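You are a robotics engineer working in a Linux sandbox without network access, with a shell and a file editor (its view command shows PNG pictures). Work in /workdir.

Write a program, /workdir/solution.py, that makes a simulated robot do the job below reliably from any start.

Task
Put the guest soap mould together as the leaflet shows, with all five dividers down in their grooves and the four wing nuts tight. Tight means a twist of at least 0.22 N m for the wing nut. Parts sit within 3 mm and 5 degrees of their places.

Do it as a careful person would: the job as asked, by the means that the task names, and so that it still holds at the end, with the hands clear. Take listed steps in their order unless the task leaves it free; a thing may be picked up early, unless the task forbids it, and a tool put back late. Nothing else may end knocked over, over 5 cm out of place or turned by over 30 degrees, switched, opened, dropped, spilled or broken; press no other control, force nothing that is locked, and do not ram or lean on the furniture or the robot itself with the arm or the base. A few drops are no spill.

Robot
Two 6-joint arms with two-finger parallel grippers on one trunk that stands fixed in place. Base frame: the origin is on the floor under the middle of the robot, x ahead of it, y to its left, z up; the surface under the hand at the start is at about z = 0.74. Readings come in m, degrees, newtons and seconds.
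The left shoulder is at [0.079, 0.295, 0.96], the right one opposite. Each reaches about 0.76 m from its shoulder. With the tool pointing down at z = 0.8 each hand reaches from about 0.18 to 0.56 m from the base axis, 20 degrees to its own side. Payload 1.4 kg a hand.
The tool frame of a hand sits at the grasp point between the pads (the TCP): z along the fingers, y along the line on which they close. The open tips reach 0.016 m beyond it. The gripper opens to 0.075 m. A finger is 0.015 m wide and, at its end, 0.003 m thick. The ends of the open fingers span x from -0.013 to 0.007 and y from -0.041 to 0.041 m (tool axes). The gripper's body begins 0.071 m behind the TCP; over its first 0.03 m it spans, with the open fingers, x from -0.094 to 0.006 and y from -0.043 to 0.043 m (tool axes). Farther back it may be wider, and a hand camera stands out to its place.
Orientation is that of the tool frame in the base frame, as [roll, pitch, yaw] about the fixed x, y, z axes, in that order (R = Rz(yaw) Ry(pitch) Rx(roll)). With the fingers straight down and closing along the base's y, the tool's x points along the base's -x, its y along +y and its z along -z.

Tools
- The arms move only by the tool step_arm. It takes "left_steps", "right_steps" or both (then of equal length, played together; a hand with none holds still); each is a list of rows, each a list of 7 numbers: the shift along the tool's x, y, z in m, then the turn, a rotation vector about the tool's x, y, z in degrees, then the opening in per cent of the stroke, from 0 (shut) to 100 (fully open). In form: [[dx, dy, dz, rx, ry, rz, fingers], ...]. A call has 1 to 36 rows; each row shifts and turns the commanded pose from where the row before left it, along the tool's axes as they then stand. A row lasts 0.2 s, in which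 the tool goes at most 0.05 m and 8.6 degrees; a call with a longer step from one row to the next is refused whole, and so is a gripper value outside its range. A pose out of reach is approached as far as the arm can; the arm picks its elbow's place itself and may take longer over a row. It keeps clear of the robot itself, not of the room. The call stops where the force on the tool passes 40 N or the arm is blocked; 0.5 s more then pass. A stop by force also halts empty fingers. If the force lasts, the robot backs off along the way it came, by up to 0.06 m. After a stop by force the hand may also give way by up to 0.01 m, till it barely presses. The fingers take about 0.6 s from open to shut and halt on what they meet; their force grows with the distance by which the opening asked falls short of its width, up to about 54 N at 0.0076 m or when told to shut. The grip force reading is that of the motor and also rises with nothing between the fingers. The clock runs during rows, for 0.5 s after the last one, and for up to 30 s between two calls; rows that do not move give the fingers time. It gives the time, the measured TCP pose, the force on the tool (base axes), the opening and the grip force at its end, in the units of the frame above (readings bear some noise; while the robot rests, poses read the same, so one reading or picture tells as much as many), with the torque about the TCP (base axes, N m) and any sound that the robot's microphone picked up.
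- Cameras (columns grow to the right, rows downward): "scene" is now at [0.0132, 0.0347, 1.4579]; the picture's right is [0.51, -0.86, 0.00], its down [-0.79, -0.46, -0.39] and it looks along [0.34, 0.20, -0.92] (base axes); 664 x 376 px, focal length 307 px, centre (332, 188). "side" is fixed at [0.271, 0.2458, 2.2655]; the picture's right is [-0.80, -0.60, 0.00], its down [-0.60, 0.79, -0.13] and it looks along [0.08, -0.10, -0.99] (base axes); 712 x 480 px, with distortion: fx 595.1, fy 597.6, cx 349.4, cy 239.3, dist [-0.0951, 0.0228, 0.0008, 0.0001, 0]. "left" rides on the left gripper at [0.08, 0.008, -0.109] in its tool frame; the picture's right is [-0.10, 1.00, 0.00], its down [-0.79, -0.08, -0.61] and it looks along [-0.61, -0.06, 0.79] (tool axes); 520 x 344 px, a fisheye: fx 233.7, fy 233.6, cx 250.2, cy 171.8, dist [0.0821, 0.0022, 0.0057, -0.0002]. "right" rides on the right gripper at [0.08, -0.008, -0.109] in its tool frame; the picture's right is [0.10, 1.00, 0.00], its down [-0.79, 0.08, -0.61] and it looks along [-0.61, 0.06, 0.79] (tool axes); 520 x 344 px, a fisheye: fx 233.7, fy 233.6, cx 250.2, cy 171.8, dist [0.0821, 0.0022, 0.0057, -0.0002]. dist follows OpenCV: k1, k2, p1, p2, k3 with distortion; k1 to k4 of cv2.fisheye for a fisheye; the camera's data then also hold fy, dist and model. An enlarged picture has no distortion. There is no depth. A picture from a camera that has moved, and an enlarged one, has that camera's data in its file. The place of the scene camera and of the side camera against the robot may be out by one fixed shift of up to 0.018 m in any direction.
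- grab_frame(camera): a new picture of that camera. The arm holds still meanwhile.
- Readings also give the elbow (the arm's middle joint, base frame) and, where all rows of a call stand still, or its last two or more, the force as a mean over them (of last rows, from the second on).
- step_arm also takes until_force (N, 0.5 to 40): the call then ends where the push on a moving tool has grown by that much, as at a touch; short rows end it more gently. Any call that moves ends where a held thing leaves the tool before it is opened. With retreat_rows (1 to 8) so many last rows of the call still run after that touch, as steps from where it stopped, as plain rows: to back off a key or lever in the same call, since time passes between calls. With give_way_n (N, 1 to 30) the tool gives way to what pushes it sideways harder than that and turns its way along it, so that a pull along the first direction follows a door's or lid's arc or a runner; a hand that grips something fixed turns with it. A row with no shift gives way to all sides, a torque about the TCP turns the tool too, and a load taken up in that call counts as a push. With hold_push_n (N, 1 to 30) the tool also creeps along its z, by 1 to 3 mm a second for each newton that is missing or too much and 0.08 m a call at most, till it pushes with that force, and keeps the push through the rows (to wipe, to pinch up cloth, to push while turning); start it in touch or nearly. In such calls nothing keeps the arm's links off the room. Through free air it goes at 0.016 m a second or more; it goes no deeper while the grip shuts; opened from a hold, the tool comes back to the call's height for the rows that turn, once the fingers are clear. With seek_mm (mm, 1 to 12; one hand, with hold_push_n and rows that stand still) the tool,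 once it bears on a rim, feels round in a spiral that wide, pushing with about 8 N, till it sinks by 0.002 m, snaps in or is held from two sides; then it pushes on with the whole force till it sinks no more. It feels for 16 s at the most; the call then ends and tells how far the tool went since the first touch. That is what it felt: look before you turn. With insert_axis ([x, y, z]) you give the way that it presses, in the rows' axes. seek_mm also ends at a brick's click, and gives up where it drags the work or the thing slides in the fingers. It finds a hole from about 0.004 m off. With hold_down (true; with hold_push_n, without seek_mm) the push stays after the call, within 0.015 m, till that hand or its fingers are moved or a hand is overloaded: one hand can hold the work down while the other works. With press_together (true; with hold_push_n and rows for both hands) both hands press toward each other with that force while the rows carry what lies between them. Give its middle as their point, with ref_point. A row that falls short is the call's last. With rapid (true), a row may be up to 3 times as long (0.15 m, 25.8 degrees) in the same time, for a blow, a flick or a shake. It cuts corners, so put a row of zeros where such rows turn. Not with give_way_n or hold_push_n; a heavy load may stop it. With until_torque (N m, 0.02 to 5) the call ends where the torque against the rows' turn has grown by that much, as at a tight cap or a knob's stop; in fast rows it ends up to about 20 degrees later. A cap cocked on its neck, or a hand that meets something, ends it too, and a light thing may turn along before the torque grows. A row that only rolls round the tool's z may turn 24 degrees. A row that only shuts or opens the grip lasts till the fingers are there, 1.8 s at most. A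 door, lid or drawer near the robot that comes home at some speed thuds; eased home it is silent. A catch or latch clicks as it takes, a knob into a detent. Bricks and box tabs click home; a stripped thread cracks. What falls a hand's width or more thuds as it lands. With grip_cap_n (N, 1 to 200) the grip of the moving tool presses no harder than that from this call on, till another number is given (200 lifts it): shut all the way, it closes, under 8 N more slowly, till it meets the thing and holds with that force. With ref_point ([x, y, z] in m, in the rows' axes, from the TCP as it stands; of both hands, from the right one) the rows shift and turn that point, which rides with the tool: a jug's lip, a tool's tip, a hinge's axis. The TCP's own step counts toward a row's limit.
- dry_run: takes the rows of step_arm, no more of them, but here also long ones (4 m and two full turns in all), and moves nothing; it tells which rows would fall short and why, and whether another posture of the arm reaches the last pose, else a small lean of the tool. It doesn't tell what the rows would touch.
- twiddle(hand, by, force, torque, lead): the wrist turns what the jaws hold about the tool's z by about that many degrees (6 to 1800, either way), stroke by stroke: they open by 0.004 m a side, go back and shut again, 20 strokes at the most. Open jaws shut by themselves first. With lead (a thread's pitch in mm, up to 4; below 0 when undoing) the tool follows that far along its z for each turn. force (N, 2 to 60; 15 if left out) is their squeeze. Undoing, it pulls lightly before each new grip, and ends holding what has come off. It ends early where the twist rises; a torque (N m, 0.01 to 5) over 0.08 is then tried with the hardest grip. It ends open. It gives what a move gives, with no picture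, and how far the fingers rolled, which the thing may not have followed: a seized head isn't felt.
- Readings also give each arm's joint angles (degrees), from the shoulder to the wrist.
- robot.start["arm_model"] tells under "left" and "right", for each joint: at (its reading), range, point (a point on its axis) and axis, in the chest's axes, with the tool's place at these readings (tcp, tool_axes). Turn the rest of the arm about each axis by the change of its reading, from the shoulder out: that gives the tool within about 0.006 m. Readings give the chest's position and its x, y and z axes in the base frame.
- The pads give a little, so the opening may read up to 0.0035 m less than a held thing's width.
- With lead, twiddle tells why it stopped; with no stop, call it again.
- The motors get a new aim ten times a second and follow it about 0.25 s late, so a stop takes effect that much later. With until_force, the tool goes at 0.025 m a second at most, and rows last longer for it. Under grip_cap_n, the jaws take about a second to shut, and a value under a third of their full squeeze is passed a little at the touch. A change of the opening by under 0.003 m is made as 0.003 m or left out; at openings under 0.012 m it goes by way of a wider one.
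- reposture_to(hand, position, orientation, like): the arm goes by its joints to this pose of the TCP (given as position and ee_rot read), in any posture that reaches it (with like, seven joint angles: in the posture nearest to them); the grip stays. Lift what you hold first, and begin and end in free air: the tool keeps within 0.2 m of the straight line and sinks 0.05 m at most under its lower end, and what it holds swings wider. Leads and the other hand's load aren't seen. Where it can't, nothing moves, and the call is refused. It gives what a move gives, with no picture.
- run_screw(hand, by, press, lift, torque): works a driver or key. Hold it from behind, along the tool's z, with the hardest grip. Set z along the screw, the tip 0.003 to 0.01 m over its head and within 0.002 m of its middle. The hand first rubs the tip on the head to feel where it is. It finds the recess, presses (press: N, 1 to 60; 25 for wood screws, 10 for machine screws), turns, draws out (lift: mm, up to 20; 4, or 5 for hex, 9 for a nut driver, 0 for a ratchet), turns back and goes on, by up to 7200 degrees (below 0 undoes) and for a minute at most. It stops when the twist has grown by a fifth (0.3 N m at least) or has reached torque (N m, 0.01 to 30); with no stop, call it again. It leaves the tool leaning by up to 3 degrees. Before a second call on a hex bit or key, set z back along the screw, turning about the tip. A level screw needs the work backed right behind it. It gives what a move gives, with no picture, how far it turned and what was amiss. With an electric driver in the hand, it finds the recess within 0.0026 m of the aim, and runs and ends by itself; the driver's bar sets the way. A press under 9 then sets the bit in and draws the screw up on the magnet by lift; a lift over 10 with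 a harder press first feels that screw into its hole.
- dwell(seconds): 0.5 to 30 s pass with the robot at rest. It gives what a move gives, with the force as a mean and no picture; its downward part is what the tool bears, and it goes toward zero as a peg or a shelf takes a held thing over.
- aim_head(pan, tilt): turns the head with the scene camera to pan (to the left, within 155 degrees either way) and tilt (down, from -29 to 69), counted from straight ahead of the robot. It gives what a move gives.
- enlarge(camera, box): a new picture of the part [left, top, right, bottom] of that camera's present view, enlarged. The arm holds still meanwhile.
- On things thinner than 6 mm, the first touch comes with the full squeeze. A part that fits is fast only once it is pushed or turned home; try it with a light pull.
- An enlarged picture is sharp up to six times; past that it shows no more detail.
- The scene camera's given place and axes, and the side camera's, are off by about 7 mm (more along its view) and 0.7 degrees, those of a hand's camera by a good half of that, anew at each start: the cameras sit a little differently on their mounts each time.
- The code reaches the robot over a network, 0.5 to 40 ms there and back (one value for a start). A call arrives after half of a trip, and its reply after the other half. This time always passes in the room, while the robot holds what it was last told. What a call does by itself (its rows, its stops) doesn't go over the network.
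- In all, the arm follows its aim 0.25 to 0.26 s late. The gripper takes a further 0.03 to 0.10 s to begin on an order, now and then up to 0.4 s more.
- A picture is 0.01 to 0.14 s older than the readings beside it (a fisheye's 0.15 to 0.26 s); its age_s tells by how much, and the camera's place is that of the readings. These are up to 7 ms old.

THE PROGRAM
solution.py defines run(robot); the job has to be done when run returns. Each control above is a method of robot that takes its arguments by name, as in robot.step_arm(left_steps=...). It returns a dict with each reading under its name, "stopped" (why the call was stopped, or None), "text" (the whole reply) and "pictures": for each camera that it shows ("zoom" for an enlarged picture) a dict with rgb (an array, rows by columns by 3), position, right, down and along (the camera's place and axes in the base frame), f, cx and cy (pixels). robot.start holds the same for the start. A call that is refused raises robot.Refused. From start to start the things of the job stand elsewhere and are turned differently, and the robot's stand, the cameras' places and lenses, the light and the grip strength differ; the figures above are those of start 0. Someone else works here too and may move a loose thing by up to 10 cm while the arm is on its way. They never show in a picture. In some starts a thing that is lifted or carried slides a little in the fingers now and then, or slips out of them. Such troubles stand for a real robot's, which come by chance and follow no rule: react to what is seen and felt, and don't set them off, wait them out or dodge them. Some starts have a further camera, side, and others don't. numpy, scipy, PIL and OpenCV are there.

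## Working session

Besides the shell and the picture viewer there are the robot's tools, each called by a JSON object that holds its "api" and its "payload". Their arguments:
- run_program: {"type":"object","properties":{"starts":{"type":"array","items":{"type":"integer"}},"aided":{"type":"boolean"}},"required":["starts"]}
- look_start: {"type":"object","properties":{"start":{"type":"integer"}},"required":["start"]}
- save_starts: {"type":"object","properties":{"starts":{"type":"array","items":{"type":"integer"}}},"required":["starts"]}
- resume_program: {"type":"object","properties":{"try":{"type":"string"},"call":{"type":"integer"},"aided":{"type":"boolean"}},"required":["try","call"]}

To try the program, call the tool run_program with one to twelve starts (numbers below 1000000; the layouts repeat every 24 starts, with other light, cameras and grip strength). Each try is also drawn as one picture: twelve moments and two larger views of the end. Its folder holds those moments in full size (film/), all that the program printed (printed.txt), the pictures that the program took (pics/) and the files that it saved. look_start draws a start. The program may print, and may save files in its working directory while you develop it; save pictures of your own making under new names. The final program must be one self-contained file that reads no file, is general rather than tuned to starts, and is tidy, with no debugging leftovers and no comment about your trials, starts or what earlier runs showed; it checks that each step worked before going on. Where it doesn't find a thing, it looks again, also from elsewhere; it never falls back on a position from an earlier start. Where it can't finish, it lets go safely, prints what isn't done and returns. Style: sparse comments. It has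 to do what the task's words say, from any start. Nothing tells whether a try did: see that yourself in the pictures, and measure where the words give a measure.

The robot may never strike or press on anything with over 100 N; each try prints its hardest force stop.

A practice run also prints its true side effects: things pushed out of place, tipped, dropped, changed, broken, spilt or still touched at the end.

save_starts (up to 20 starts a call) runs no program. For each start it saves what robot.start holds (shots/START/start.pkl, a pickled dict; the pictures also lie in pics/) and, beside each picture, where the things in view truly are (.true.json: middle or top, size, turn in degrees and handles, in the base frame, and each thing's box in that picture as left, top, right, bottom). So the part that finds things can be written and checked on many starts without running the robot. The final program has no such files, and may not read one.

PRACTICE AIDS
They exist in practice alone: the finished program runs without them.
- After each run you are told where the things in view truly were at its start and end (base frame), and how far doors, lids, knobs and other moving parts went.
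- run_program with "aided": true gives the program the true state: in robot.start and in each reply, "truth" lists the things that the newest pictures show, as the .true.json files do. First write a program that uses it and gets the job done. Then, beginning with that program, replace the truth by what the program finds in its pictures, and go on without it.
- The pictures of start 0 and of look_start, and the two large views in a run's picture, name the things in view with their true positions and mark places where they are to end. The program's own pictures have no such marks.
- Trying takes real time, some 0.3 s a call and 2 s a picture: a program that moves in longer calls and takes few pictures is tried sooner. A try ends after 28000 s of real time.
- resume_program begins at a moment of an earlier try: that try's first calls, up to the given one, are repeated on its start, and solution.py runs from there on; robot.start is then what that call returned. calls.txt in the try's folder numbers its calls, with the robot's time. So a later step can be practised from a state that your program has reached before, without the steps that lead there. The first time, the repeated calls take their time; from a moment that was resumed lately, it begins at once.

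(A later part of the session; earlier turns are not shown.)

```bash
cd /workdir; cat src/d_chain.py src/e_arm.py src/f_world.py
```

```text
# ---------------------------------------------------------------- kinematics

def reading_pose(reply, hand):
    return pose(Rotation.from_euler("xyz", reply[hand + "_ee_rot"], degrees=True).as_matrix(), reply[hand + "_position"])


class Chain:
    """One arm's geometry. The angles are swing, shoulder, elbow (0 when straight), wrist pitch, wrist roll and twist."""

    def __init__(self, start, hand):
        model, used = start["arm_model"][hand], [0, 1, 3, 4, 5, 6]
        chest = np.array(start["chest position"])
        P, last = np.array(model["point"])[used] + chest, unit(np.array(model["axis"][6]))
        tool = pose(nearest_rotation(np.array(model["tool_axes"]).T), chest + model["tcp"])
        wrist = P[5] + last * ((P[4] - P[5]) @ last)
        self.root = np.r_[P[0, :2], P[1, 2]]
        self.offset = np.linalg.norm(P[1, :2] - P[0, :2])
        self.links = np.linalg.norm(np.diff([P[1], P[2], P[3], wrist], axis=0), axis=1)
        self.hand = -apply(inv(tool), wrist) * (1, 0, 1)
        self.limits = np.radians(model["range"])[used]
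        self.limits[1:4] += (self.angles(tool) - np.radians(model["at"])[used])[1:4, None]
        self.limits[[0, 4, 5]] -= self.limits[[0, 4, 5]].mean(1, keepdims=True)

    def frames(self, q):
        """The tool's pose, and a point and the axis of each joint."""
        out, side = np.array([np.cos(q[0]), np.sin(q[0]), 0]), np.array([-np.sin(q[0]), np.cos(q[0]), 0])
        pitch = np.cumsum(q[1:4])
        steps = self.links[:, None] * (np.outer(np.sin(pitch), out) + np.outer(np.cos(pitch), UP))
        P = np.cumsum(np.vstack([self.root, self.offset * out, steps, np.zeros(3)]), 0)
        W = rot(q[0] * UP) @ rot((0, pitch[2], 0))
        R = W @ rot((q[4], 0, 0)) @ rot(q[5] * UP)
        return pose(R, P[5] + R @ self.hand), P, np.array([UP, side, side, side, W[:, 0], R[:, 2]])

    def pose(self, q):
        return self.frames(q)[0]

    def solve(self, T):
        """The angles for any number of poses, and how much reach is left over in metres."""
        R = T[..., :3, :3]
        wrist = T[..., :3, 3] - R @ self.hand - self.root
        swing = np.arctan2(wrist[..., 1], wrist[..., 0])
        c, s = np.cos(swing)[..., None], np.sin(swing)[..., None]
        out, side = c * R[..., 0, :] + s * R[..., 1, :], c * R[..., 1, :] - s * R[..., 0, :]
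        pitch = np.arctan2(out[..., 2], R[..., 2, 2]) % (2 * np.pi)
        a, b, w = self.links
        r = np.hypot(wrist[..., 0], wrist[..., 1]) - self.offset - w * np.sin(pitch)
        z = wrist[..., 2] - w * np.cos(pitch)
        elbow = np.arccos(np.clip((r * r + z * z - a * a - b * b) / (2 * a * b), -1, 1))
        shoulder = np.arctan2(r, z) - np.arctan2(b * np.sin(elbow), a + b * np.cos(elbow))
        q = [swing, shoulder, elbow, pitch - shoulder - elbow, -np.arcsin(np.clip(side[..., 2], -1, 1)),
             np.arctan2(side[..., 0], side[..., 1])]
        return np.stack(q, -1), a + b - np.hypot(r, z)

    def angles(self, T):
        return self.solve(T)[0]


# ---------------------------------------------------------------- arms

FRICTION = np.array([0.28, 0.76, 0.55, 0.45, 0.42, 0.44]) * DEG
SWAY = FRICTION * (1, 1, -1, -1, 1, 1)
PLAY = np.array([0.17, 0.03, 0.03, 0.03, 0.08, 0.06]) * DEG
FOLDED = np.array([180, 180, 145, 180, 180, 180]) * DEG
DRIFT = sigmas(4, 4, 4, 1, 1, 1)
DOWN = np.diag([-1.0, 1.0, -1.0, 1.0])


def line(start, end, step):
    gap = untwist(inv(start) @ end)
    n = int(max(np.linalg.norm(gap[:3]) / step, np.linalg.norm(gap[3:]) / (5 * DEG))) + 1
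    return [blend(start, end, (i + 1) / n) for i in range(n)]


class Calibration:
    """A Kalman filter for the gap between the tool's reading and its true pose; its last six states are local."""

    SIGMAS = np.r_[np.array([0.7, 1, 1.5, 2, 1.5, 3.5, 0.1, 0.4, 0.8, 0.8]) * DEG, [0.006] * 6, 0.5 * PLAY[0],
                   sigmas(15, 15, 2, 0.15, 0.15, 0.8), sigmas(1, 1, 1, 0.5, 0.5, 0.5), sigmas(0.8, 0.8, 0.8, 0.2, 0.2, 0.2)]

    def __init__(self, chain):
        self.chain = chain
        self.state = np.zeros(len(self.SIGMAS))
        self.state[6:10] = np.array([0.04, 0.1, 0.7, 1.0]) * DEG
        self.state[16] = PLAY[0]
        self.cov = np.diag(self.SIGMAS ** 2)

    def features(self, q, slack):
        T, P, A = self.chain.frames(q)
        J = np.vstack([np.cross(A, T[:3, 3] - P).T, A.T])
        masses = np.array([(P[1] + P[2]) / 2, (P[2] + P[3]) / 2, P[4], apply(T, (-0.03, 0, -0.09))])
        weights = np.outer([12, 9, 8, 7], -UP)
        load = [A[i] @ np.cross(masses - P[i], weights)[min(i - 1, 3):].sum(0) for i in range(1, 5)]
        base = np.eye(6)
        base[:3, 3:] = np.cross(np.eye(3), T[:3, 3] - P[0]).T
        world = np.hstack([J, J[:, 1:5] * load, J * (q - (0, 0.5, 1, 1.5, 0, 0)), J @ (slack / PLAY[0])[:, None], base])
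        turned = np.kron(np.eye(2), T[:3, :3].T)
        return np.hstack([turned @ world, np.eye(6), turned])

    def gap(self, q, slack=np.zeros(6)):
        return self.features(q, slack) @ self.state

    def doubt(self, q, slack):
        H = self.features(q, slack)
        return H @ self.cov @ H.T

    def travel(self, distance):
        keep = np.ones(len(self.state))
        keep[-6:] = 0.96 * np.exp(-distance / 0.12)
        self.state *= keep
        self.cov = self.cov * np.outer(keep, keep) + np.diag((1 - keep ** 2) * self.SIGMAS ** 2)

    def learn(self, q, slack, change, doubt):
        H = self.features(q, slack)
        before = H @ self.cov @ H.T
        gain = self.cov @ H.T @ np.linalg.inv(before)
        self.state += gain @ change
        self.cov -= gain @ (before - doubt) @ gain.T


class Arm:
    def __init__(self, robot, hand):
        self.robot, self.hand = robot, hand
        self.chain = Chain(robot.start, hand)
        self.calibration = Calibration(self.chain)
        self.aim = reading_pose(robot.start, hand)
        self.q = self.chain.angles(self.aim)
        self.slack = np.zeros(6)
        self.opening = STROKE
        self.tool = Node(self.aim)
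        self.camera = Node(inv(self.aim) @ Picture(robot.start["pictures"][hand]).given, parent=self.tool)
        self.fingers = [Node(np.eye(4), FINGERS[side], self.tool) for side in (-1, 1)]
        self.bodies = self.fingers + [Node(np.eye(4), PALM, self.tool)]
        self.held, self.grasped = None, 0.0
        self.still = True
        self.note(robot.start, [])

    def note(self, reply, path):
        """Takes in a reply, and follows the play in the gears along the path that led to it."""
        q = self.chain.angles(reading_pose(reply, self.hand))
        motor, link = self.q, self.q + self.slack
        for aim in path:
            motor = np.clip(motor, aim - FRICTION, aim + FRICTION)
            link = np.clip(link, motor - PLAY, motor + PLAY)
        self.slack = np.clip(link - q, -PLAY, PLAY)
        self.calibration.travel(np.linalg.norm((q - self.q) * (0.4, 0.4, 0.3, 0.2, 0.2, 0.1)))
        self.q, self.reply = q, reply
        self.width = reply[self.hand + "_gripper_width"]
        self.force = np.array(reply.get(self.hand + "_mean force", reply[self.hand + "_force"]))
        self.torque = np.array(reply[self.hand + "_torque"])
        self.tool.T = self.chain.pose(q) @ twist(self.calibration.gap(q, self.slack))
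        for side, node in zip((-1, 1), self.fingers):
            node.T = shift(y=side * (self.width + (1.0 * MM if self.held else 0)) / 2)

    def angles_for(self, T):
        q = self.chain.angles(T)
        for _ in range(2):
            q = self.chain.angles(T @ inv(twist(self.calibration.gap(q))))
        return q

    def effort(self, T):
        """A cost for any number of poses: small well inside the arm's range, infinite outside it."""
        T = T.copy()
        T[..., :3, 3] -= self.calibration.state[17:20]
        q, spare = self.chain.solve(T)
        q = q - self.calibration.state[:6]
        room = np.minimum(q - self.chain.limits[:, 0], np.minimum(self.chain.limits[:, 1], FOLDED) - q).min(-1)
        cost = 1.5 * np.clip(1 - spare / 0.035, 0, 1) ** 2 + np.clip(1 - room / (16 * DEG), 0, 1) ** 2
        return np.where((spare > 0.004) & (room > 4 * DEG), cost, np.inf)

    def strides(self, q, goal, pace):
        step = untwist(inv(self.chain.pose(q)) @ self.chain.pose(goal))
        return max(np.linalg.norm(step[:3]) / (0.045 * pace), np.linalg.norm(step[3:]) / (8 * DEG * max(pace, 1)))

    def rows(self, path):
        rows = []
        for q in path:
            T = self.chain.pose(q)
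            step = untwist(inv(self.aim) @ T)
            rows.append([*map(float, step[:3]), *map(float, step[3:] / DEG), float(100 * self.opening / STROKE)])
            self.aim = T
        return rows

    def run(self, path, **options):
        return play({self: path}, **options)

    def wait(self, rows=2, **options):
        return self.run([self.chain.angles(self.aim)] * rows, **options)

    def jaws(self, opening):
        self.opening = opening
        return self.wait(3)

    def track(self, poses):
        """Joint aims that lead the joints' friction along these true poses."""
        path = np.array([self.q] + [self.angles_for(T) for T in poses])
        lead = np.zeros(6)
        aims = []
        for before, q in zip(path, path[1:]):
            lead = np.clip(lead + 4 * (q - before), -FRICTION, FRICTION)
            aims.append(q + lead)
        return aims

    def along(self, first, step, middle, last):
        """Goes straight to the first pose in short steps, through the middle ones, and straight on to the last."""
        return self.run(self.track(line(self.tool.T, first[0], step) + middle + line(middle[-1], last[0], step)))

    def glide(self, T, step=0.012, **options):
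        return self.run(self.track(line(self.tool.T, T, step)), **options)

    def error(self, T):
        return untwist(inv(T) @ self.tool.T)

    def trim(self, T, gain):
        """In free air, part of what the tool misses its goal by is put down to a drift of the command."""
        self.aim = self.aim @ twist(np.clip(self.error(T), -DRIFT, DRIFT) * np.repeat((gain, gain / 2.5), 3))

    def shake(self, T, size=2.2):
        """Sways the joints about the goal, less and less, which frees them of their friction."""
        goal = self.angles_for(T)
        return self.run([goal + SWAY * a * (-1) ** k for k, a in enumerate(np.linspace(size, 0.8, 8))] + [goal] * 2)

    def settle(self, T, within, tries=3):
        for _ in range(tries):
            if np.all(np.abs(self.error(T)) < within):
                return True
            self.shake(T)
            self.trim(T, 0.5)
        return np.all(np.abs(self.error(T)) < within)


def play(paths, **options):
    """Runs joint paths of equal length, one for each arm given; tells whether a torque limit ended them."""
    arms, pace = list(paths), 3 if options.get("rapid") else 1
    last = [arm.chain.angles(arm.aim) for arm in arms]
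    fine = []
    for goals in zip(*paths.values()):
        n = 1
        while True:
            knots = [np.linspace(q, goal, n + 1) for q, goal in zip(last, goals)]
            if all(arm.strides(a, b, pace) <= 1 for arm, k in zip(arms, knots) for a, b in zip(k, k[1:])):
                break
            n += 1 + n // 4
        fine += list(zip(*[k[1:] for k in knots]))
        last = goals
    for i in range(0, len(fine), 36):
        parts = list(zip(*fine[i:i + 36]))
        reply = arms[0].robot.step_arm(**{arm.hand + "_steps": arm.rows(p) for arm, p in zip(arms, parts)}, **options)
        for arm, p in zip(arms, parts):
            arm.note(reply, [] if reply["stopped"] else p)
            arm.still = len(p) > 1 and np.abs(p[-1] - p[-2]).max() < 1e-6
            if reply["stopped"]:
                arm.aim = arm.chain.pose(arm.q)
        why = reply["stopped"] or ""
        for arm in arms:
            if arm.held and ("left the tool" in why or arm.width < 0.4 * arm.grasped):
                part, arm.held = arm.held, None
                part.attach(None)
                raise Lost(f"the {part.shape.name} slipped out")
        if "torque grew" in why:
            return True
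        if why:
            raise Trouble(why)
    return False


# ---------------------------------------------------------------- looking

STANDING = sigmas(1.0, 1.0, 0.1, 0.1, 0.1, 0.5)
RACKED = sigmas(1.5, 1.0, 0.2, 1.0, 0.2, 0.7)
FITTED = sigmas(0.5, 0.5, 0.2, 0.4, 0.1, 0.3)
GRIPPED = sigmas(1.0, 0.3, 1.0, 0.4, 0.7, 0.5)
DISTURBED = sigmas(4, 4, 0.1, 0.1, 0.1, 3)
WALLS, DIVIDERS = ("long", "short"), ("yellow", "blue")


def level(node, sigma):
    """The covariance, in the node's own axes, of sigmas given in the table's axes."""
    A = np.kron(np.eye(2), node.world[:3, :3].T)
    return A @ np.diag(sigma ** 2) @ A.T


class Part(Node):
    def __init__(self, kind, T, parent=None):
        super().__init__(T, SHAPES[kind], parent)
        self.kind, self.slot, self.done = kind, None, False
        self.nominal = None if parent is None else T

    def belief(self):
        """How far the part may have strayed since it was last seen, and from where."""
        if self.parent is None:
            return level(self, STANDING)
        if not isinstance(self.parent, Part):
            return GRIPPED
        return RACKED if self.slot is None else FITTED, blend(self.nominal, self.T, 0.75)

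    @property
    def middle(self):
        return apply(self.world, UP * self.shape.size[2] / 2)


class Eyes:
    def __init__(self, robot, arms):
        self.robot, self.arms = robot, arms
        self.hues = {}
        self.parts = []

    def of(self, kind):
        return [part for part in self.parts if part.kind == kind]

    def picture(self, camera, box=None):
        if box is None:
            picture = Picture(self.robot.grab_frame(camera=camera)["pictures"][camera], self.hues.get(camera))
            self.hues.setdefault(camera, picture.hue)
            return picture
        return Picture(self.robot.enlarge(camera=camera, box=[int(v) for v in box])["pictures"]["zoom"], self.hues.get(camera))

    def view(self, arm, details=(), half=50):
        """The hand camera's picture, with enlarged ones round the given points."""
        if not arm.still:
            arm.wait()
        pictures = [self.picture(arm.hand)]
        for X in details:
            uv = np.clip(pictures[0].project(apply(inv(arm.camera.world), X)), half, pictures[0].size - half)
            pictures.append(self.picture(arm.hand, np.r_[uv - half, uv + half]))
        return View(arm.camera, pictures, [body for a in self.arms for body in a.bodies])

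    def in_sight(self, view):
        near = []
        for part in self.parts:
            X = apply(inv(view.camera.world) @ part.world, part.shape.rows[::7, :3])
            limit = 0.2 if part.kind == "nut" else 0.36
            if np.sum(view.pictures[0].inside(view.pictures[0].project(X)) & (np.linalg.norm(X, axis=1) < limit)) > 3:
                near.append(part)
        return near

    def calibrate_mount(self, arm):
        """Finds where the camera sits, from the open fingertips."""
        view = self.view(arm, [apply(f.world, UP * 0.008) for f in arm.fingers], 45)
        view.hiding = []
        given, best = arm.camera.T, (0, arm.camera.T)
        for depth in (0, -0.008, 0.008):
            arm.camera.T = given @ shift(z=depth)
            fit = Fit([view], arm.fingers, {arm.camera: (sigmas(4, 4, 8, 0.05, 0.05, 0.3), given)}, reaches=(5, 3, 2, 1, 0.5))
            best = max(best, (min(fit.support(f)[0] for f in arm.fingers), arm.camera.T), key=lambda b: b[0])
        arm.camera.T = best[1]
        return best[0] > 0.55

    def fit(self, arm, view, unsure=None, reaches=(4, 2, 1, 0.5)):
        """Fits the hand and the parts in sight to a view, and learns from it where the arm truly is."""
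        parts = self.in_sight(view)
        expected = arm.tool.T.copy()
        loose = {arm.tool: (arm.calibration.doubt(arm.q, arm.slack), expected)}
        for part in parts + [p.parent for p in parts if isinstance(p.parent, Part)]:
            loose[part] = (unsure or {}).get(part, part.belief())
        if np.sqrt(np.trace(loose[arm.tool][0][3:, 3:])) > 2 * DEG:
            swing_onto(view, parts, arm.tool)
            Fit([view], parts, {arm.tool: loose[arm.tool]}, self.parts, (12, 8, 5, 3))
        fit = Fit([view], parts, loose, self.parts, reaches)
        arm.calibration.learn(arm.q, arm.slack, untwist(inv(expected) @ arm.tool.T), fit.doubt(arm.tool))
        return fit
```

```bash
cd /workdir; cat src/g_survey.py
```

```text
# ---------------------------------------------------------------- the view from the head

CELL = 2 * MM
CORNER = np.array([-0.1, -0.6])
CELLS = CORNER + CELL * np.moveaxis(np.mgrid[:560, :750], 0, -1)
COUNTS = dict(base=1, long=2, short=2, yellow=2, blue=3, bar=2, nut=4)
SLIDING = sigmas(4, 4, 0.01, 0.01, 0.01, 3)


def lookup(image, X):
    index = ((X[..., :2] - CORNER) / CELL + 0.5).astype(int)
    return image[np.clip(index[..., 0], 0, image.shape[0] - 1), np.clip(index[..., 1], 0, image.shape[1] - 1)]


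def fill(image, uv, value):
    cv2.fillConvexPoly(image, cv2.convexHull((np.clip(uv, -9999, 9999) * 16).astype(np.int32)), value, shift=4)


def paint(image, X, value):
    fill(image, (X[:, 1::-1] - CORNER[::-1]) / CELL, value)


def disc(radius):
    n = int(round(radius / CELL))
    return (np.hypot(*np.mgrid[-n:n + 1, -n:n + 1]) <= n + 0.45).astype(np.uint8)


def depth_inside(mask):
    return cv2.distanceTransform(mask.astype(np.uint8), cv2.DIST_L2, 5) * CELL


def rectangles(field, length, width, most=6):
    """Flat poses at which a rectangle of this size best matches the field, with their scores."""
    every = 1 + int(width / 0.04)
    seeds = CELLS[::every, ::every][field[::every, ::every] > 0.4]
    seeds = seeds[::1 + len(seeds) // 6000]
    if not len(seeds):
        return []
    xs, out = np.linspace(-0.47, 0.47, 12) * length, 3 * MM + every * CELL
    inner = [(x, y * max(width / 2 - CELL * every, 0)) for x in xs for y in (-1, 1)]
    sides = [(x, y * (width / 2 + out)) for x in xs for y in (-1, 1)]
    ends = [(x * (length / 2 + out), y * width) for x in (-1, 1) for y in (-0.3, 0, 0.3)]
    points = np.array(inner + sides + ends)
    weights = np.r_[[1 / 24] * 24, [-0.6 / 24] * 24, [-0.4 / 6] * 6]
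    yaws = np.arange(0, 180, 3 if width > 8 * MM else 1.5) * DEG
    scores = np.array([lookup(field, seeds[:, None] + points @ rot(yaw * UP)[:2, :2].T) @ weights for yaw in yaws])
    yaws, scores = yaws[scores.argmax(0)], scores.max(0)
    found = []
    while len(found) < most and scores.max() > 0.3:
        k = scores.argmax()
        T = flat(*seeds[k], yaws[k])
        found.append((T, scores[k]))
        local = np.abs((seeds - seeds[k]) @ T[:2, :2])
        scores[(local[:, 0] < 0.6 * length) & (local[:, 1] < width / 2 + out)] = 0
    return found


class Survey:
    """Finds the parts, the table top and what else stands on it."""

    def __init__(self, eyes):
        self.eyes, self.parts = eyes, eyes.parts
        self.mount, self.head = np.eye(4), None

    def look(self, pan, tilt):
        if self.head != (pan, tilt):
            self.eyes.robot.aim_head(pan=pan, tilt=tilt)
            self.head = pan, tilt
        whole = self.eyes.picture("scene")
        w, h = whole.size // 3
        canvas = np.zeros((3 * whole.size[1], 3 * whole.size[0], 3), np.float32)
        focal, centre = 3 * whole.focal, 3 * whole.centre + 1
        for box in [(i * w, j * h, i * w + w + 1, j * h + h + 1) for j in range(3) for i in range(3)]:
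            tile = self.eyes.robot.enlarge(camera="scene", box=[int(v) for v in box])["pictures"]["zoom"]
            k = focal[0] / tile["f"]
            M = np.c_[k * np.eye(2), centre - k * (np.array([tile["cx"], tile["cy"]]) - 0.5)]
            cv2.warpAffine(tile["rgb"].astype(np.float32), M, canvas.shape[1::-1], canvas, cv2.INTER_LINEAR, cv2.BORDER_TRANSPARENT)
        self.picture = Picture(dict(tile, rgb=canvas, f=focal[0], cx=centre[0] + 0.5, cy=centre[1] + 0.5), whole.hue)
        self.camera = Node(whole.given @ self.mount)
        self.view = View(self.camera, [self.picture], [body for arm in self.eyes.arms for body in arm.bodies])

    def pixels(self, X):
        return self.picture.project(apply(inv(self.camera.T), X))

    def from_above(self, image, z):
        uv = self.pixels(np.dstack([CELLS, np.full(CELLS.shape[:2], TABLE + z)])).astype(np.float32)
        return cv2.remap(image, uv[..., 0], uv[..., 1], cv2.INTER_LINEAR)

    def colours(self, z):
        return self.picture.classify(self.from_above(self.picture.rgb, z))

    def footprints(self, colour, low, high):
        """Where an upright column of this colour could stand, apart from the parts already found."""
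        colours = [YELLOW, WOOD] if colour == YELLOW else [colour]
        field = np.min([self.colours(z)[..., colours].sum(-1) for z in np.linspace(low, high, 2 + int((high - low) / 0.014))], 0)
        for part in self.parts:
            if part.shape.colour in colours:
                paint(field, apply(part.world, part.shape.hull.corners), 0.0)
        return field * self.table

    def find_table(self):
        green = cv2.morphologyEx((self.colours(0)[..., GREEN] > 0.6).astype(np.uint8), cv2.MORPH_OPEN, disc(5 * MM))
        count, labels, stats, _ = cv2.connectedComponentsWithStats(cv2.dilate(green, disc(14 * MM)))
        if count < 2:
            raise Trouble("the table is not in view")
        spots = CELLS[(labels == 1 + stats[1:, cv2.CC_STAT_AREA].argmax()) & (green > 0)]
        self.table, lower_rim = np.zeros_like(green), np.zeros_like(green)
        paint(self.table, spots, 1)
        paint(lower_rim, spots + 0.035 * (spots - self.camera.T[:2, 3]), 1)
        self.table &= lower_rim

    def match(self, part, reaches=(5, 3, 2, 1)):
        """Fits a part that lies on the table, and tells how well its outline agrees with the picture."""
        return Fit([self.view], [part], {part: level(part, SLIDING)}, self.parts, reaches).support(part)[0]

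    def find(self, kind):
        shape = SHAPES[kind]
        length, width, height = shape.size
        field = self.footprints(shape.colour, height - 0.003 if kind == "base" else 0.004, height - 0.003)
        found = []
        for T, score in rectangles(field, length, width):
            part = Part(kind, T)
            support = self.match(part)
            if kind in WALLS and groove_side(self.view, part, self.parts) < 0:
                part.T = part.T @ turn(z=np.pi)
            if support > 0.35:
                found.append((score + support, part))
        missing = COUNTS[kind] - len(self.eyes.of(kind))
        self.parts += [part for _, part in sorted(found, key=lambda f: -f[0])[:missing]]

    def unexplained(self, z):
        """The cells that show neither the table nor a known part."""
        known = np.zeros(self.picture.rgb.shape[:2], np.uint8)
        for part in self.parts:
            for solid in part.shape.solids:
                fill(known, self.pixels(apply(part.world, solid.corners)), 1)
        known = self.from_above(cv2.dilate(known, np.ones((7, 7), np.uint8)), z)
        return (self.colours(z)[..., GREEN] < 0.35) & (known == 0) & (self.table > 0)

    def find_nuts(self):
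        odd = self.unexplained(6 * MM).astype(np.uint8)
        count, labels, stats, _ = cv2.connectedComponentsWithStats(cv2.dilate(odd, disc(2 * MM)))
        found = []
        for i in range(1, count):
            spots = CELLS[(labels == i) & (odd > 0)] if max(stats[i, 2:4]) * CELL < 0.055 else []
            if len(spots) > 12:
                nut = Part("nut", flat(*spots.mean(0), 0))
                score = search(self.view, nut, self.parts, [turn(z=a * DEG) for a in range(0, 180, 10)], grid(0.009, 0.009, 0, MM), MM)
                if score > 0.24:
                    found.append((score + min(len(spots), 50) / 200, nut))
        self.parts += [nut for _, nut in sorted(found, key=lambda f: -f[0])[:COUNTS["nut"] - len(self.eyes.of("nut"))]]

    def find_rack(self):
        """Any one divider suggests places for the full rack; the best of them is fitted with all five."""
        kinds = ["yellow"] * 2 + ["blue"] * 3
        ys = RACK_PITCH * np.arange(2, -3, -1)
        fields = {kind: self.footprints(SHAPES[kind].colour, 0.024, 0.053) for kind in DIVIDERS}
        guesses = np.array([T @ turn(z=flip) @ shift(x, -y) for kind, field in fields.items()
                            for T, _ in rectangles(field, *SHAPES[kind].size[:2], 3) for flip in (0, np.pi)
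                            for y in ys for x in np.arange(-25, 26) * CELL])
        if not len(guesses):
            return
        rows = [(cv2.dilate(fields[kind], disc(CELL)), SHAPES[kind].size[0] / 2, y) for kind, y in zip(kinds, ys)]
        rows += [(self.colours(0.019)[..., BROWN], 0.035, y - RACK_PITCH / 2) for y in ys[:4]]
        score = 0
        for field, half, y in rows:
            xs = np.r_[np.linspace(-1, 1, 16) * (half - 0.002), np.outer((-1, 1), half + np.array([4, 8, 12]) * MM).ravel()]
            X = guesses[:, None, :3, 3] + np.c_[xs, 0 * xs + y, 0 * xs] @ guesses[:, :3, :3].swapaxes(1, 2)
            score = score + lookup(field, X) @ np.r_[[1 / 16] * 16, [-0.1] * 6]
        if score.max() > 2.5:
            rack = Part("rack", guesses[score.argmax()])
            group = [rack] + [Part(kind, shift(0, y, RACK_FLOOR), rack) for kind, y in zip(kinds, ys)]
            Fit([self.view], group, {rack: SLIDING}, self.parts, (5, 3, 2, 1))
            self.parts += group

    def align(self):
        """The parts' known sizes and the flat table tell the camera's height and tilt."""
        parts = [p for p in self.parts if p.kind != "nut"]
        loose = {p: level(p, SLIDING * (0.3 if p.parent else 3)) for p in parts}
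        loose[self.camera] = level(self.camera, sigmas(0.01, 0.01, 12, 0.8, 0.8, 0.01)), self.picture.given
        Fit([self.view], parts, loose, reaches=(4, 3, 2, 1, 1))

    def find_clutter(self):
        """Heights of everything else: pink card lies flat, small things are low, large ones may stand up steeply."""
        odd = cv2.morphologyEx(self.unexplained(0).astype(np.uint8), cv2.MORPH_OPEN, disc(3 * MM))
        odd = cv2.morphologyEx(odd, cv2.MORPH_CLOSE, disc(8 * MM))
        colours = self.colours(0)
        count, labels, stats, _ = cv2.connectedComponentsWithStats(odd)
        height = np.where(depth_inside(1 - self.table) > 0.04, 0.05, 0.0)
        for i in range(1, count):
            blob = labels == i
            if stats[i, cv2.CC_STAT_AREA] * CELL ** 2 < 0.008:
                height[blob] = 0.035
            else:
                pink = cv2.blur(colours[..., OTHER], (15, 15)) > 0.5
                height[blob] = np.where(pink, 0.008, 0.02 + 3 * depth_inside(blob & ~pink | (self.table == 0)))[blob]
        x, y = np.moveaxis(CELLS, -1, 0)
        height[(x < 0.167) & (np.abs(y) < 0.44)] = 0.115
        height[np.hypot(x, y) < 0.06] = 0.7
        for arm in self.eyes.arms:
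            height[np.linalg.norm(CELLS - arm.chain.root[:2], axis=-1) < 0.085] = 0.35
        self.clutter = (TABLE + np.minimum(height, 0.7)).astype(np.float32)

    def review(self):
        """Lines the camera up with the known parts, follows the base and the rack, and forgets what lies loose."""
        parts = [p for p in self.parts if p.kind != "nut" and (p.parent is None or isinstance(p.parent, Part))]
        Fit([self.view], parts, {self.camera: level(self.camera, sigmas(3, 3, 3, 0.5, 0.5, 0.5))}, self.parts, (6, 4, 2, 1))
        self.parts[:] = [p for p in self.parts if p.parent is not None or p.kind in ("base", "rack")]
        for root in [p for p in self.parts if p.parent is None]:
            group = [root] + [p for p in self.parts if p.parent is root]
            support = Fit([self.view], group, {root: SLIDING}, self.parts, (4, 2, 1)).support(*group)[0]
            if support < 0.55:
                before = root.T
                search(self.view, root, self.parts, turns_about((0, 0, 0), UP, range(-40, 41, 2)), grid(0.12, 0.12, 0, 3 * MM), 3 * MM)
                if Fit([self.view], group, {root: SLIDING}, self.parts, (4, 2, 1)).support(*group)[0] < support + 0.1:
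                    root.T = before
            log("  review", root.kind, support)

    def missing(self):
        return [kind for kind, count in COUNTS.items() if len(self.eyes.of(kind)) < count]

    def run(self, pan=15, tilt=58):
        self.look(pan, tilt)
        first = not self.parts
        if not first:
            self.review()
        self.find_table()
        for kind in self.missing():
            if kind not in ("nut", *DIVIDERS):
                self.find(kind)
        if not self.eyes.of("rack"):
            self.find_rack()
        if first and self.parts:
            self.align()
            self.find_table()
        self.mount = inv(self.picture.given) @ self.camera.T
        self.find_nuts()
        self.find_clutter()
```

```bash
cd /workdir; cat src/h_plan.py
```

```text
# ---------------------------------------------------------------- planning

def lattice(solid, spacing=9 * MM):
    """Points on the faces of a solid with eight corners."""
    X = solid.corners.reshape(2, 2, 2, 3)
    for _ in range(3):
        X = np.moveaxis(np.linspace(X[0], X[1], 2 + int(np.linalg.norm(X[1] - X[0], axis=-1).max() / spacing)), 0, 2)
    X[1:-1, 1:-1, 1:-1] = np.nan
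    return X[np.isfinite(X[..., 0])]


@lru_cache(None)
def hand_skin(opening):
    lens = unit(lattice(box(-1, 1, -1, 1, -1, 1), 0.45)) * 0.022 + (0.08, 0, -0.109)
    points = [lens + (0, y, 0) for y in (-0.008, 0.008)] + [lattice(box(-0.094, 0.006, -0.045, 0.045, -0.069, -0.068))]
    points += [lattice(box(-0.09, 0.03, -0.045, 0.045, -0.2, -0.11), 0.03)]
    points += [lattice(solid) + (0, side * opening / 2, 0) for side in (-1, 1) for solid in FINGERS[side].solids[:3]]
    points = np.vstack(points)
    return points[np.unique((points / 0.005).round(), axis=0, return_index=True)[1]]


def spread(T, points):
    return points @ T[..., :3, :3].swapaxes(-1, -2) + T[..., None, :3, 3]


class Ground:
    """The height of everything that the hand must keep clear of."""

    def __init__(self, clutter, parts):
        height = np.full(clutter.shape, TABLE, np.float32)
        for X in sorted((apply(p.world, s.corners) for p in parts for s in p.shape.solids), key=lambda X: X[:, 2].max()):
            paint(height, X, X[:, 2].max())
        self.heights = {0: np.maximum(height, clutter)}

    def gap(self, T, points, margin):
        if margin not in self.heights:
            self.heights[margin] = cv2.dilate(self.heights[0], disc(margin))
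        X = spread(T, points)
        return (X[..., 2] - lookup(self.heights[margin], X)).min(-1)

    def crowding(self, T, points):
        return np.where(self.gap(T, points, 2 * MM) < 0, np.inf, sum(0.6 * (self.gap(T, points, m * MM) < 0) for m in (6, 12)))


def grips(thickness, opening, alongs, height, leans, yaws=(0, 180)):
    return [(thickness, opening, along, max(height, 1.6 + 5 * np.sin(-lean * DEG)), lean, yaw) for along, lean, yaw in product(alongs, leans, yaws)]


class Grasps:
    """Tool poses in a part's frame: the fingertips at `along` toward the camera's side and at `height`, leaning by `lean`.

    Where the hand cannot be set square, the closing jaws tip or swivel the part by one of `tips`.
    """

    def __init__(self, rows, tips=(), swivels=(), tall=0, fussy=1.0):
        self.poses = np.array([turn(z=yaw * DEG) @ shift(-along * MM, 0, height * MM) @ DOWN @ turn(y=lean * DEG) @ shift(z=-TIP)
                               for _, _, along, height, lean, yaw in rows])
        thickness, opening, self.along, _, self.lean, _ = np.array(rows).T
        self.thickness, self.openings, self.tall = thickness * MM, opening * MM, tall * MM
        self.tips = np.array([(0, 0, 0)] + [(k * a, 0, 0) for a in tips for k in (1, -1)] + [(0, 0, k * a) for a in swivels for k in (1, -1)]) * DEG
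        self.costs = fussy * (((self.along - 8) / 45) ** 2 + ((self.lean + 8) / 25) ** 2)

    def opening(self, which, tip=(0, 0, 0)):
        return np.round(self.openings[which] + 1.8 * self.tall * np.sin(abs(tip[0])), 3)


def both_ways(*offsets):
    return sorted({k * x for x in offsets for k in (1, -1)})


LEANS = (15, 0, -10, -18, -26, -34, -42)
GRASPS = dict(long=Grasps(grips(18, 30, both_ways(0, 18, 35, 55, 72), 20, LEANS), (10, 20), tall=42),
              short=Grasps(grips(12, 24, both_ways(0, 12, 32, 46), 22, LEANS), (10, 20, 28, 34), tall=42),
              yellow=Grasps(grips(3.2, 15, both_ways(14, 26, 58, 70), 33, LEANS)),
              blue=Grasps(grips(3.2, 15, both_ways(0, 7, 36, 44, 52), 34, LEANS)),
              bar=Grasps(grips(30, 42, both_ways(0, 10, 38, 52), 3, LEANS)),
              nut=Grasps(grips(14.6, 33, [0], 0, (0, -12, -20, -28, -36, -42, -48)) + grips(3.4, 33, [12.5], 8, (0, -12, -20, -28, -36, -42, -48))
                         + grips(34, 48, [-1], 6, (0, -15), (90, 270)) + grips(34, 48, [-5], 6, (-28, -38, -46), (90, 270)), (10, 20), (18, 34), 18),
              stud=Grasps(grips(6, 24, [0], 0, (0, -15, -28, -38), range(0, 360, 20)), fussy=0.3))

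STUDS = [np.array([x, y, STUD_TOP]) for x in (-STUD_X, STUD_X) for y in (-STUD_Y, STUD_Y)]
SLOTS = dict(long=[flat(0, -STUD_Y, 0, PLATE), flat(0, STUD_Y, np.pi, PLATE)],
             short=[flat(k * END_X, 0, k * np.pi / 2, PLATE) for k in (-1, 1)],
             yellow=[flat(0, k * CELL_Y, 0, PLATE) for k in (-1, 1)],
             blue=[flat(k * CELL_X, 0, np.pi / 2, PLATE) for k in (0, -1, 1)],
             bar=[flat(k * STUD_X, 0, np.pi / 2, PLATE + WALL_H) for k in (-1, 1)],
             nut=[flat(x, y, 0, PLATE + WALL_H + BAR_H) for x, y, _ in STUDS])
ENTRY = dict(long=STUD_TOP - PLATE, short=WALL_H, yellow=WALL_H, blue=SHAPES["yellow"].size[2],
             bar=STUD_TOP - PLATE - WALL_H, nut=STUD_TOP - PLATE - WALL_H - BAR_H)
RELAY = 3.0


def approaches(kind):
    """For each way round that a part may sit in its slot, the poses that the arm must manage with it."""
    above = shift(z=ENTRY[kind] + 0.012)
    if kind == "nut":
        return np.array([[above @ turn(z=a * DEG)] + [turn(z=(a - b) * DEG) for b in range(0, 181, 45)] for a in range(0, 180, 12)])
    return np.array([[turn(z=a), above @ turn(z=a)] for a in ((0,) if kind in WALLS else (0, np.pi))])


def flats(x, y, yaw):
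    T = np.tile(np.eye(4), np.shape(x) + (1, 1))
    T[..., 0, 0] = T[..., 1, 1] = np.cos(yaw)
    T[..., 1, 0], T[..., 0, 1] = np.sin(yaw), -np.sin(yaw)
    T[..., 0, 3], T[..., 1, 3], T[..., 2, 3] = x, y, TABLE
    return T


def outline(kind):
    corners = np.c_[rectangle(*SHAPES[kind].size[:2]), [0.001] * 4]
    return np.vstack([np.linspace(p, q, 1 + int(np.linalg.norm(q - p) / 0.012), False) for p, q in zip(corners, np.roll(corners, -1, 0))])


class Move:
    """One arm takes a part with a grasp, tipped if need be, and sets it down at a pose."""

    def __init__(self, cost, part, arm, grasp, tip, goal, slot=None):
        self.cost, self.part, self.arm, self.grasp, self.tip, self.goal, self.slot = cost, part, arm, grasp, tip, goal, slot
        self.origin, self.tries = part.world, 0


class Planner:
    def __init__(self, arms, survey):
        self.arms, self.survey, self.parts = arms, survey, survey.parts
        self.failures = {kind: np.zeros((2, len(grasps.costs))) for kind, grasps in GRASPS.items()}

    def ground(self, *without, also=()):
        return Ground(self.survey.clutter, [p for p in self.parts if p not in without] + list(also))

    def discourage(self, move):
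        """Makes grasps like that of a move that failed a little dearer."""
        grasps = GRASPS[move.part.kind]
        alike = (grasps.along == grasps.along[move.grasp]) * 0.3 + (grasps.lean == grasps.lean[move.grasp]) * 0.3
        self.failures[move.part.kind][self.arms.index(move.arm)] += 0.2 + alike

    def stances(self, kind, poses, ground=None, tip=(0, 0, 0), which=slice(None), dip=0.0):
        """Costs by arm, case and grasp of holding a part at all the poses of a case."""
        T = poses[..., None, :, :, :] @ GRASPS[kind].poses[which, None]
        costs = np.array([arm.effort(T).max(-1) for arm in self.arms])
        if dip:
            costs = np.maximum(costs, [arm.effort(T[..., -1, :, :] @ shift(z=0.02) @ turn(y=dip)) for arm in self.arms])
        if ground:
            openings = GRASPS[kind].opening(which, tip)
            for opening in set(openings):
                ok = np.isfinite(costs).any(0) & (openings == opening)
                costs[:, ok] += ground.crowding(T[ok][:, slice(None) if kind == "nut" else slice(1)], hand_skin(opening)).max(-1)
        return costs

    def picks(self, part, ground):
        """Costs by arm and grasp of taking the part from where it is, and by how much it must be tipped."""
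        grasps, costs = GRASPS[part.kind], []
        for tip in grasps.tips:
            T = part.world @ turn(*tip)
            extra = abs(tip[0]) / (8 * DEG) + tip.any() + np.where(grasps.thickness < 5 * MM, abs(tip[2]) / (30 * DEG), np.inf if tip[2] else 0)
            costs.append(self.stances(part.kind, np.array([T, shift(z=0.025) @ T]), ground, tip) + extra)
        return np.min(costs, 0) + 0.3 * grasps.costs + self.failures[part.kind], grasps.tips[np.argmin(costs, 0)]

    def fittings(self, kind, slots, ground=None):
        """Costs by arm, slot, way round and grasp of putting a part into slots."""
        grasps = GRASPS[kind]
        which = np.flatnonzero((grasps.lean > -35) & ((grasps.along == 0) | (kind != "nut")))
        poses = slots[..., None, None, :, :] @ approaches(kind)
        costs = np.full((2,) + poses.shape[:-3] + grasps.costs.shape, np.inf)
        costs[..., which] = self.stances(kind, poses, ground, which=which, dip=5 * DEG * (kind in ("short", *DIVIDERS))) + grasps.costs[which]
        return costs

    def options(self, kind, picks, fittings):
        """The cost of each slot for a part, directly or by way of the table."""
        direct = (picks.reshape((2,) + (1,) * (fittings.ndim - 2) + (-1,)) + fittings).min((0, -1, -2))
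        return direct if kind in DIVIDERS else np.minimum(direct, picks.min() + fittings.min((0, -1, -2)) + RELAY)

    def next_move(self, parts, slots):
        """Shares the slots (a dict of poses) out among the parts, and plans the move that comes first."""
        kind, names = parts[0].kind, list(slots)
        picks = [self.picks(part, self.ground(part)) for part in parts]
        fittings = self.fittings(kind, np.array([slots[name] for name in names]), self.ground())
        table = np.minimum([self.options(kind, costs, fittings) for costs, _ in picks], 99)
        for i, j in sorted(zip(*linear_sum_assignment(table)), key=lambda pair: table[pair]):
            total = picks[i][0][:, None] + fittings[:, j]
            a, way, g = np.unravel_index(total.argmin(), total.shape)
            direct = Move(total.min(), parts[i], self.arms[a], g, picks[i][1][a, g], slots[names[j]] @ approaches(kind)[way, int(kind == "nut")], names[j])
            moves = [direct] if direct.cost <= table[i, j] + 1e-6 or kind in DIVIDERS else [direct, self.relay(parts[i], fittings[:, j].min(1))]
            best = min(moves, key=lambda move: move.cost)
            if np.isfinite(best.cost):
                return best
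        raise Stuck(f"no way to bring a {parts[0].shape.name} to its place")

    def retightening(self, nut):
        fittings = self.fittings("nut", nut.parent.world @ SLOTS["nut"][nut.slot], self.ground(nut))
        a, way, g = np.unravel_index(fittings.argmin(), fittings.shape)
        if not np.isfinite(fittings.min()):
            raise Stuck("a wing nut on its stud is out of reach")
        return Move(fittings.min(), nut, self.arms[a], g, None, nut.parent.world @ SLOTS["nut"][nut.slot] @ approaches("nut")[way, 1], nut.slot)

    def relay(self, part, onward, keep_out=None, coming=()):
        """Plans a move to a free spot from which the part can be taken with a grasp that is cheap in `onward`."""
        kind, ground = part.kind, self.ground(part, also=coming)
        picks, tips = self.picks(part, self.ground(part))
        inland = depth_inside(self.survey.table)
        x, y, yaw = np.meshgrid(np.arange(0.2, 0.6, 0.015), np.arange(-0.45, 0.65, 0.015), np.arange(0, 360, 15 + 15 * (kind == "nut")) * DEG)
        spots = flats(*(v[lookup(inland, np.stack([x, y], -1)) > 0.03] for v in (x, y, yaw)))
        rim = outline(kind)
        spots = spots[ground.gap(spots, rim[::5], 0.014) > 0]
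        spots = spots[(ground.gap(spots, rim, 0.014) > 0) & (lookup(inland, spread(spots, rim)).min(-1) > 0.012)]
        if keep_out is not None:
            spots = spots[~lookup(keep_out, spread(spots, rim)).any(-1)]
        extra = 2 * np.linalg.norm(spots[:, :2, 3] - part.middle[:2], axis=1) + RELAY + 0.7 * (ground.gap(spots, rim, 0.028) < 0)
        extra += 20 * np.maximum(0.06 - lookup(inland, spots[:, :3, 3]), 0)
        legs = [(costs, np.unique(np.argsort(costs, 1)[:, :14])) for costs in (picks, onward + 0.3 * GRASPS[kind].costs)]

        def judge(spots, ground):
            cases = np.stack([spots, shift(z=0.03) @ spots], 1) if ground else spots[:, None]
            return [self.stances(kind, cases, ground, which=which) + costs[:, None, which] for costs, which in legs]

        order = np.argsort(extra)[:5000]
        order = order[np.argsort(extra[order] + sum(leg.min((0, 2)) for leg in judge(spots[order], None)))[:60]]
        if not len(order):
            return Move(np.inf, part, None, 0, None, None)
        there, back = judge(spots[order], ground)
        total = extra[order] + there.min((0, 2)) + back.min((0, 2))
        k = total.argmin()
        a, g = np.unravel_index(there[:, k].argmin(), there[:, k].shape)
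        return Move(total[k], part, self.arms[a], legs[0][1][g], tips[a, legs[0][1][g]], spots[order[k]])

    def convenience(self, places, todo, ground=None):
        """What the rest of the job would cost with the base at each of these places."""
        total = np.zeros(len(places))
        for kind, (picks, slots) in sorted(todo.items(), key=lambda item: item[0] != "nut"):
            ok = np.isfinite(total)
            fittings = self.fittings(kind, places[ok, None] @ np.array([SLOTS[kind][i] for i in slots]), ground)
            if kind in ("nut", "bar") or not picks:
                total[ok] += fittings.min((0, -1, -2)).sum(-1)
            else:
                table = np.array([self.options(kind, costs, fittings) for costs in picks])
                total[ok] += (table.min(0).sum(-1) + table.min(-1).sum(0)) / 2 * (1.5 if kind in DIVIDERS else 1)
        return total

    def corridor(self, base, place):
        mask = np.zeros(self.survey.table.shape, np.uint8)
        paint(mask, np.vstack([apply(T, base.shape.solids[0].corners) for T in (base.world, place)]), 1)
        return cv2.dilate(mask, disc(0.016 if np.any(place != base.world) else CELL)) > 0

    def in_the_way(self, corridor, parts):
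        return [p for p in parts if lookup(corridor, apply(p.world, p.shape.rows[::3, :3])).any()]

    def choose_place(self, base, loose, slots):
        """The best place for the base, which may be where it stands."""
        todo = {kind: ([c for c in (self.picks(p, self.ground(*loose))[0] for p in loose if p.kind == kind) if np.isfinite(c.min())], free)
                for kind, free in slots.items() if free}
        mobile = [p for p in self.parts if p is base or p.parent is base or (p in loose and p.parent is None)]
        fixed = self.ground(*mobile)
        inland, rim = depth_inside(self.survey.table), outline("base")
        (x, y), yaw = base.world[:2, 3], yaw_of(base.world)
        steps = np.meshgrid(np.arange(-0.3, 0.065, 0.01), np.arange(-0.16, 0.17, 0.02), np.arange(-20, 21, 10) * DEG)
        dx, dy, dyaw = (v.ravel() for v in steps)
        places = flats(x + dx, y + dy, yaw + dyaw)
        ok = lookup(inland, spread(places, rim)).min(-1) > 0.012
        for t in (0.35, 0.7, 1):
            ok &= fixed.gap(flats(x + t * dx, y + t * dy, yaw + t * dyaw), rim, 0.02 if t == 1 else 0.01) > 0
        places, moving = places[ok], (2 + 8 * np.hypot(dx, 2 * dy) + np.abs(dyaw) / (15 * DEG))[ok]
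        order = np.argsort(moving + self.convenience(places, {"nut": ([], slots["nut"] or [0])}))[:300]
        order = order[np.argsort(moving[order] + self.convenience(places[order], todo))[:100]]
        for i in order:
            moving[i] += sum(1.5 if p.kind in WALLS else 0.8 for p in self.in_the_way(self.corridor(base, places[i]), loose))
        best = (np.inf, base.world)
        for cost, place in [(0, base.world)] + [(moving[i], places[i]) for i in order]:
            if cost + self.convenience(place[None], todo)[0] < best[0] - 0.3:
                later = dict(todo)
                for kind in set(DIVIDERS) & set(todo):
                    later[kind] = [self.picks(p, self.ground(*mobile, *loose, also=[Node(place, MOULD)]))[0] for p in loose if p.kind == kind], slots[kind]
                best = min(best, (cost + self.convenience(place[None], later, fixed)[0], place), key=lambda b: b[0])
        return best[1]

    def clearing(self, base, place, loose):
        """A move that clears the base's way, or fetches a part that the mould would box in."""
        corridor = self.corridor(base, place)
        keep_out = cv2.dilate(corridor.astype(np.uint8), disc(0.014)) > 0
        for part in loose:
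            mould = [Node(place, base.shape if part.kind == "long" else MOULD)]
            if part.parent is None:
                now, later = (self.picks(part, ground)[0].min() for ground in (self.ground(part), self.ground(part, base, also=mould)))
                if later > now + RELAY or self.in_the_way(corridor, [part]):
                    move = self.relay(part, self.fittings(part.kind, place @ np.array(SLOTS[part.kind])).min((1, 2)), keep_out, mould)
                    if np.isfinite(move.cost):
                        return move
        return None

    def next_drag(self, base, place):
        """A few pulls at studs are thought through, with the base pivoting like a trailer; the first is returned."""
        ground, blocked = self.ground(base), self.ground(base, *[p for p in self.parts if p.parent is base])
        inland, rim = depth_inside(self.survey.table), outline("base")
        studs = np.array(STUDS) - (0, 0, 0.018)
        margin = 0.006 if blocked.gap(base.world, rim, 0.008) > 0 else 0.0

        def remaining(T):
            return np.linalg.norm(apply(T, studs) - apply(place, studs), axis=1).mean()

        beam, best = [(0.0, base.world, None)], (remaining(base.world) - 0.006, None)
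        for _ in range(4):
            grown = []
            for spent, T, first in beam:
                for stud in sorted(studs, key=lambda s: apply(T, s)[0])[:2 + (remaining(T) < 0.04)]:
                    start, way = apply(T, stud), apply(place, stud) - apply(T, stud)
                    for angle, length in product((0, 0.45, -0.45), {min(v, 1.1 * np.linalg.norm(way)) for v in (0.025, 0.05, 0.09)}):
                        pull = rot(angle * UP) @ unit(way) * length
                        path = dragged(T, stud, pull)
                        if blocked.gap(path, rim, margin).min() < 0 or lookup(inland, spread(path, rim)).min() < 0.004:
                            continue
                        ends = np.array([pose(p=start), pose(p=start + pull), pose(p=start + 0.03 * UP)])
                        costs = self.stances("stud", ends, None if first else ground) + GRASPS["stud"].costs
                        a, g = np.unravel_index(costs.argmin(), costs.shape)
                        if np.isfinite(costs.min()):
                            grown.append((spent + 0.005 + 0.002 * costs.min(), path[-1], first or (self.arms[a], stud, g, pull)))
            beam = sorted(grown, key=lambda b: b[0] + remaining(b[1]))[:10]
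            if beam and beam[0][0] + remaining(beam[0][1]) < best[0]:
                best = beam[0][0] + remaining(beam[0][1]), beam[0][2]
        return best[1]


def dragged(T, stud, pull, gyration=0.14, steps=5):
    """The poses of the base while a stud is pulled along a straight line."""
    centre, yaw, path = T[:2, 3].copy(), yaw_of(T), []
    for _ in range(steps):
        lever = np.cross(UP, rot(yaw * UP) @ stud)[:2]
        force = np.linalg.solve(np.eye(2) + np.outer(lever, lever) / gyration ** 2, pull[:2] / steps)
        centre, yaw = centre + force, yaw + lever @ force / gyration ** 2
        path.append((*centre, yaw))
    return flats(*np.transpose(path))
```

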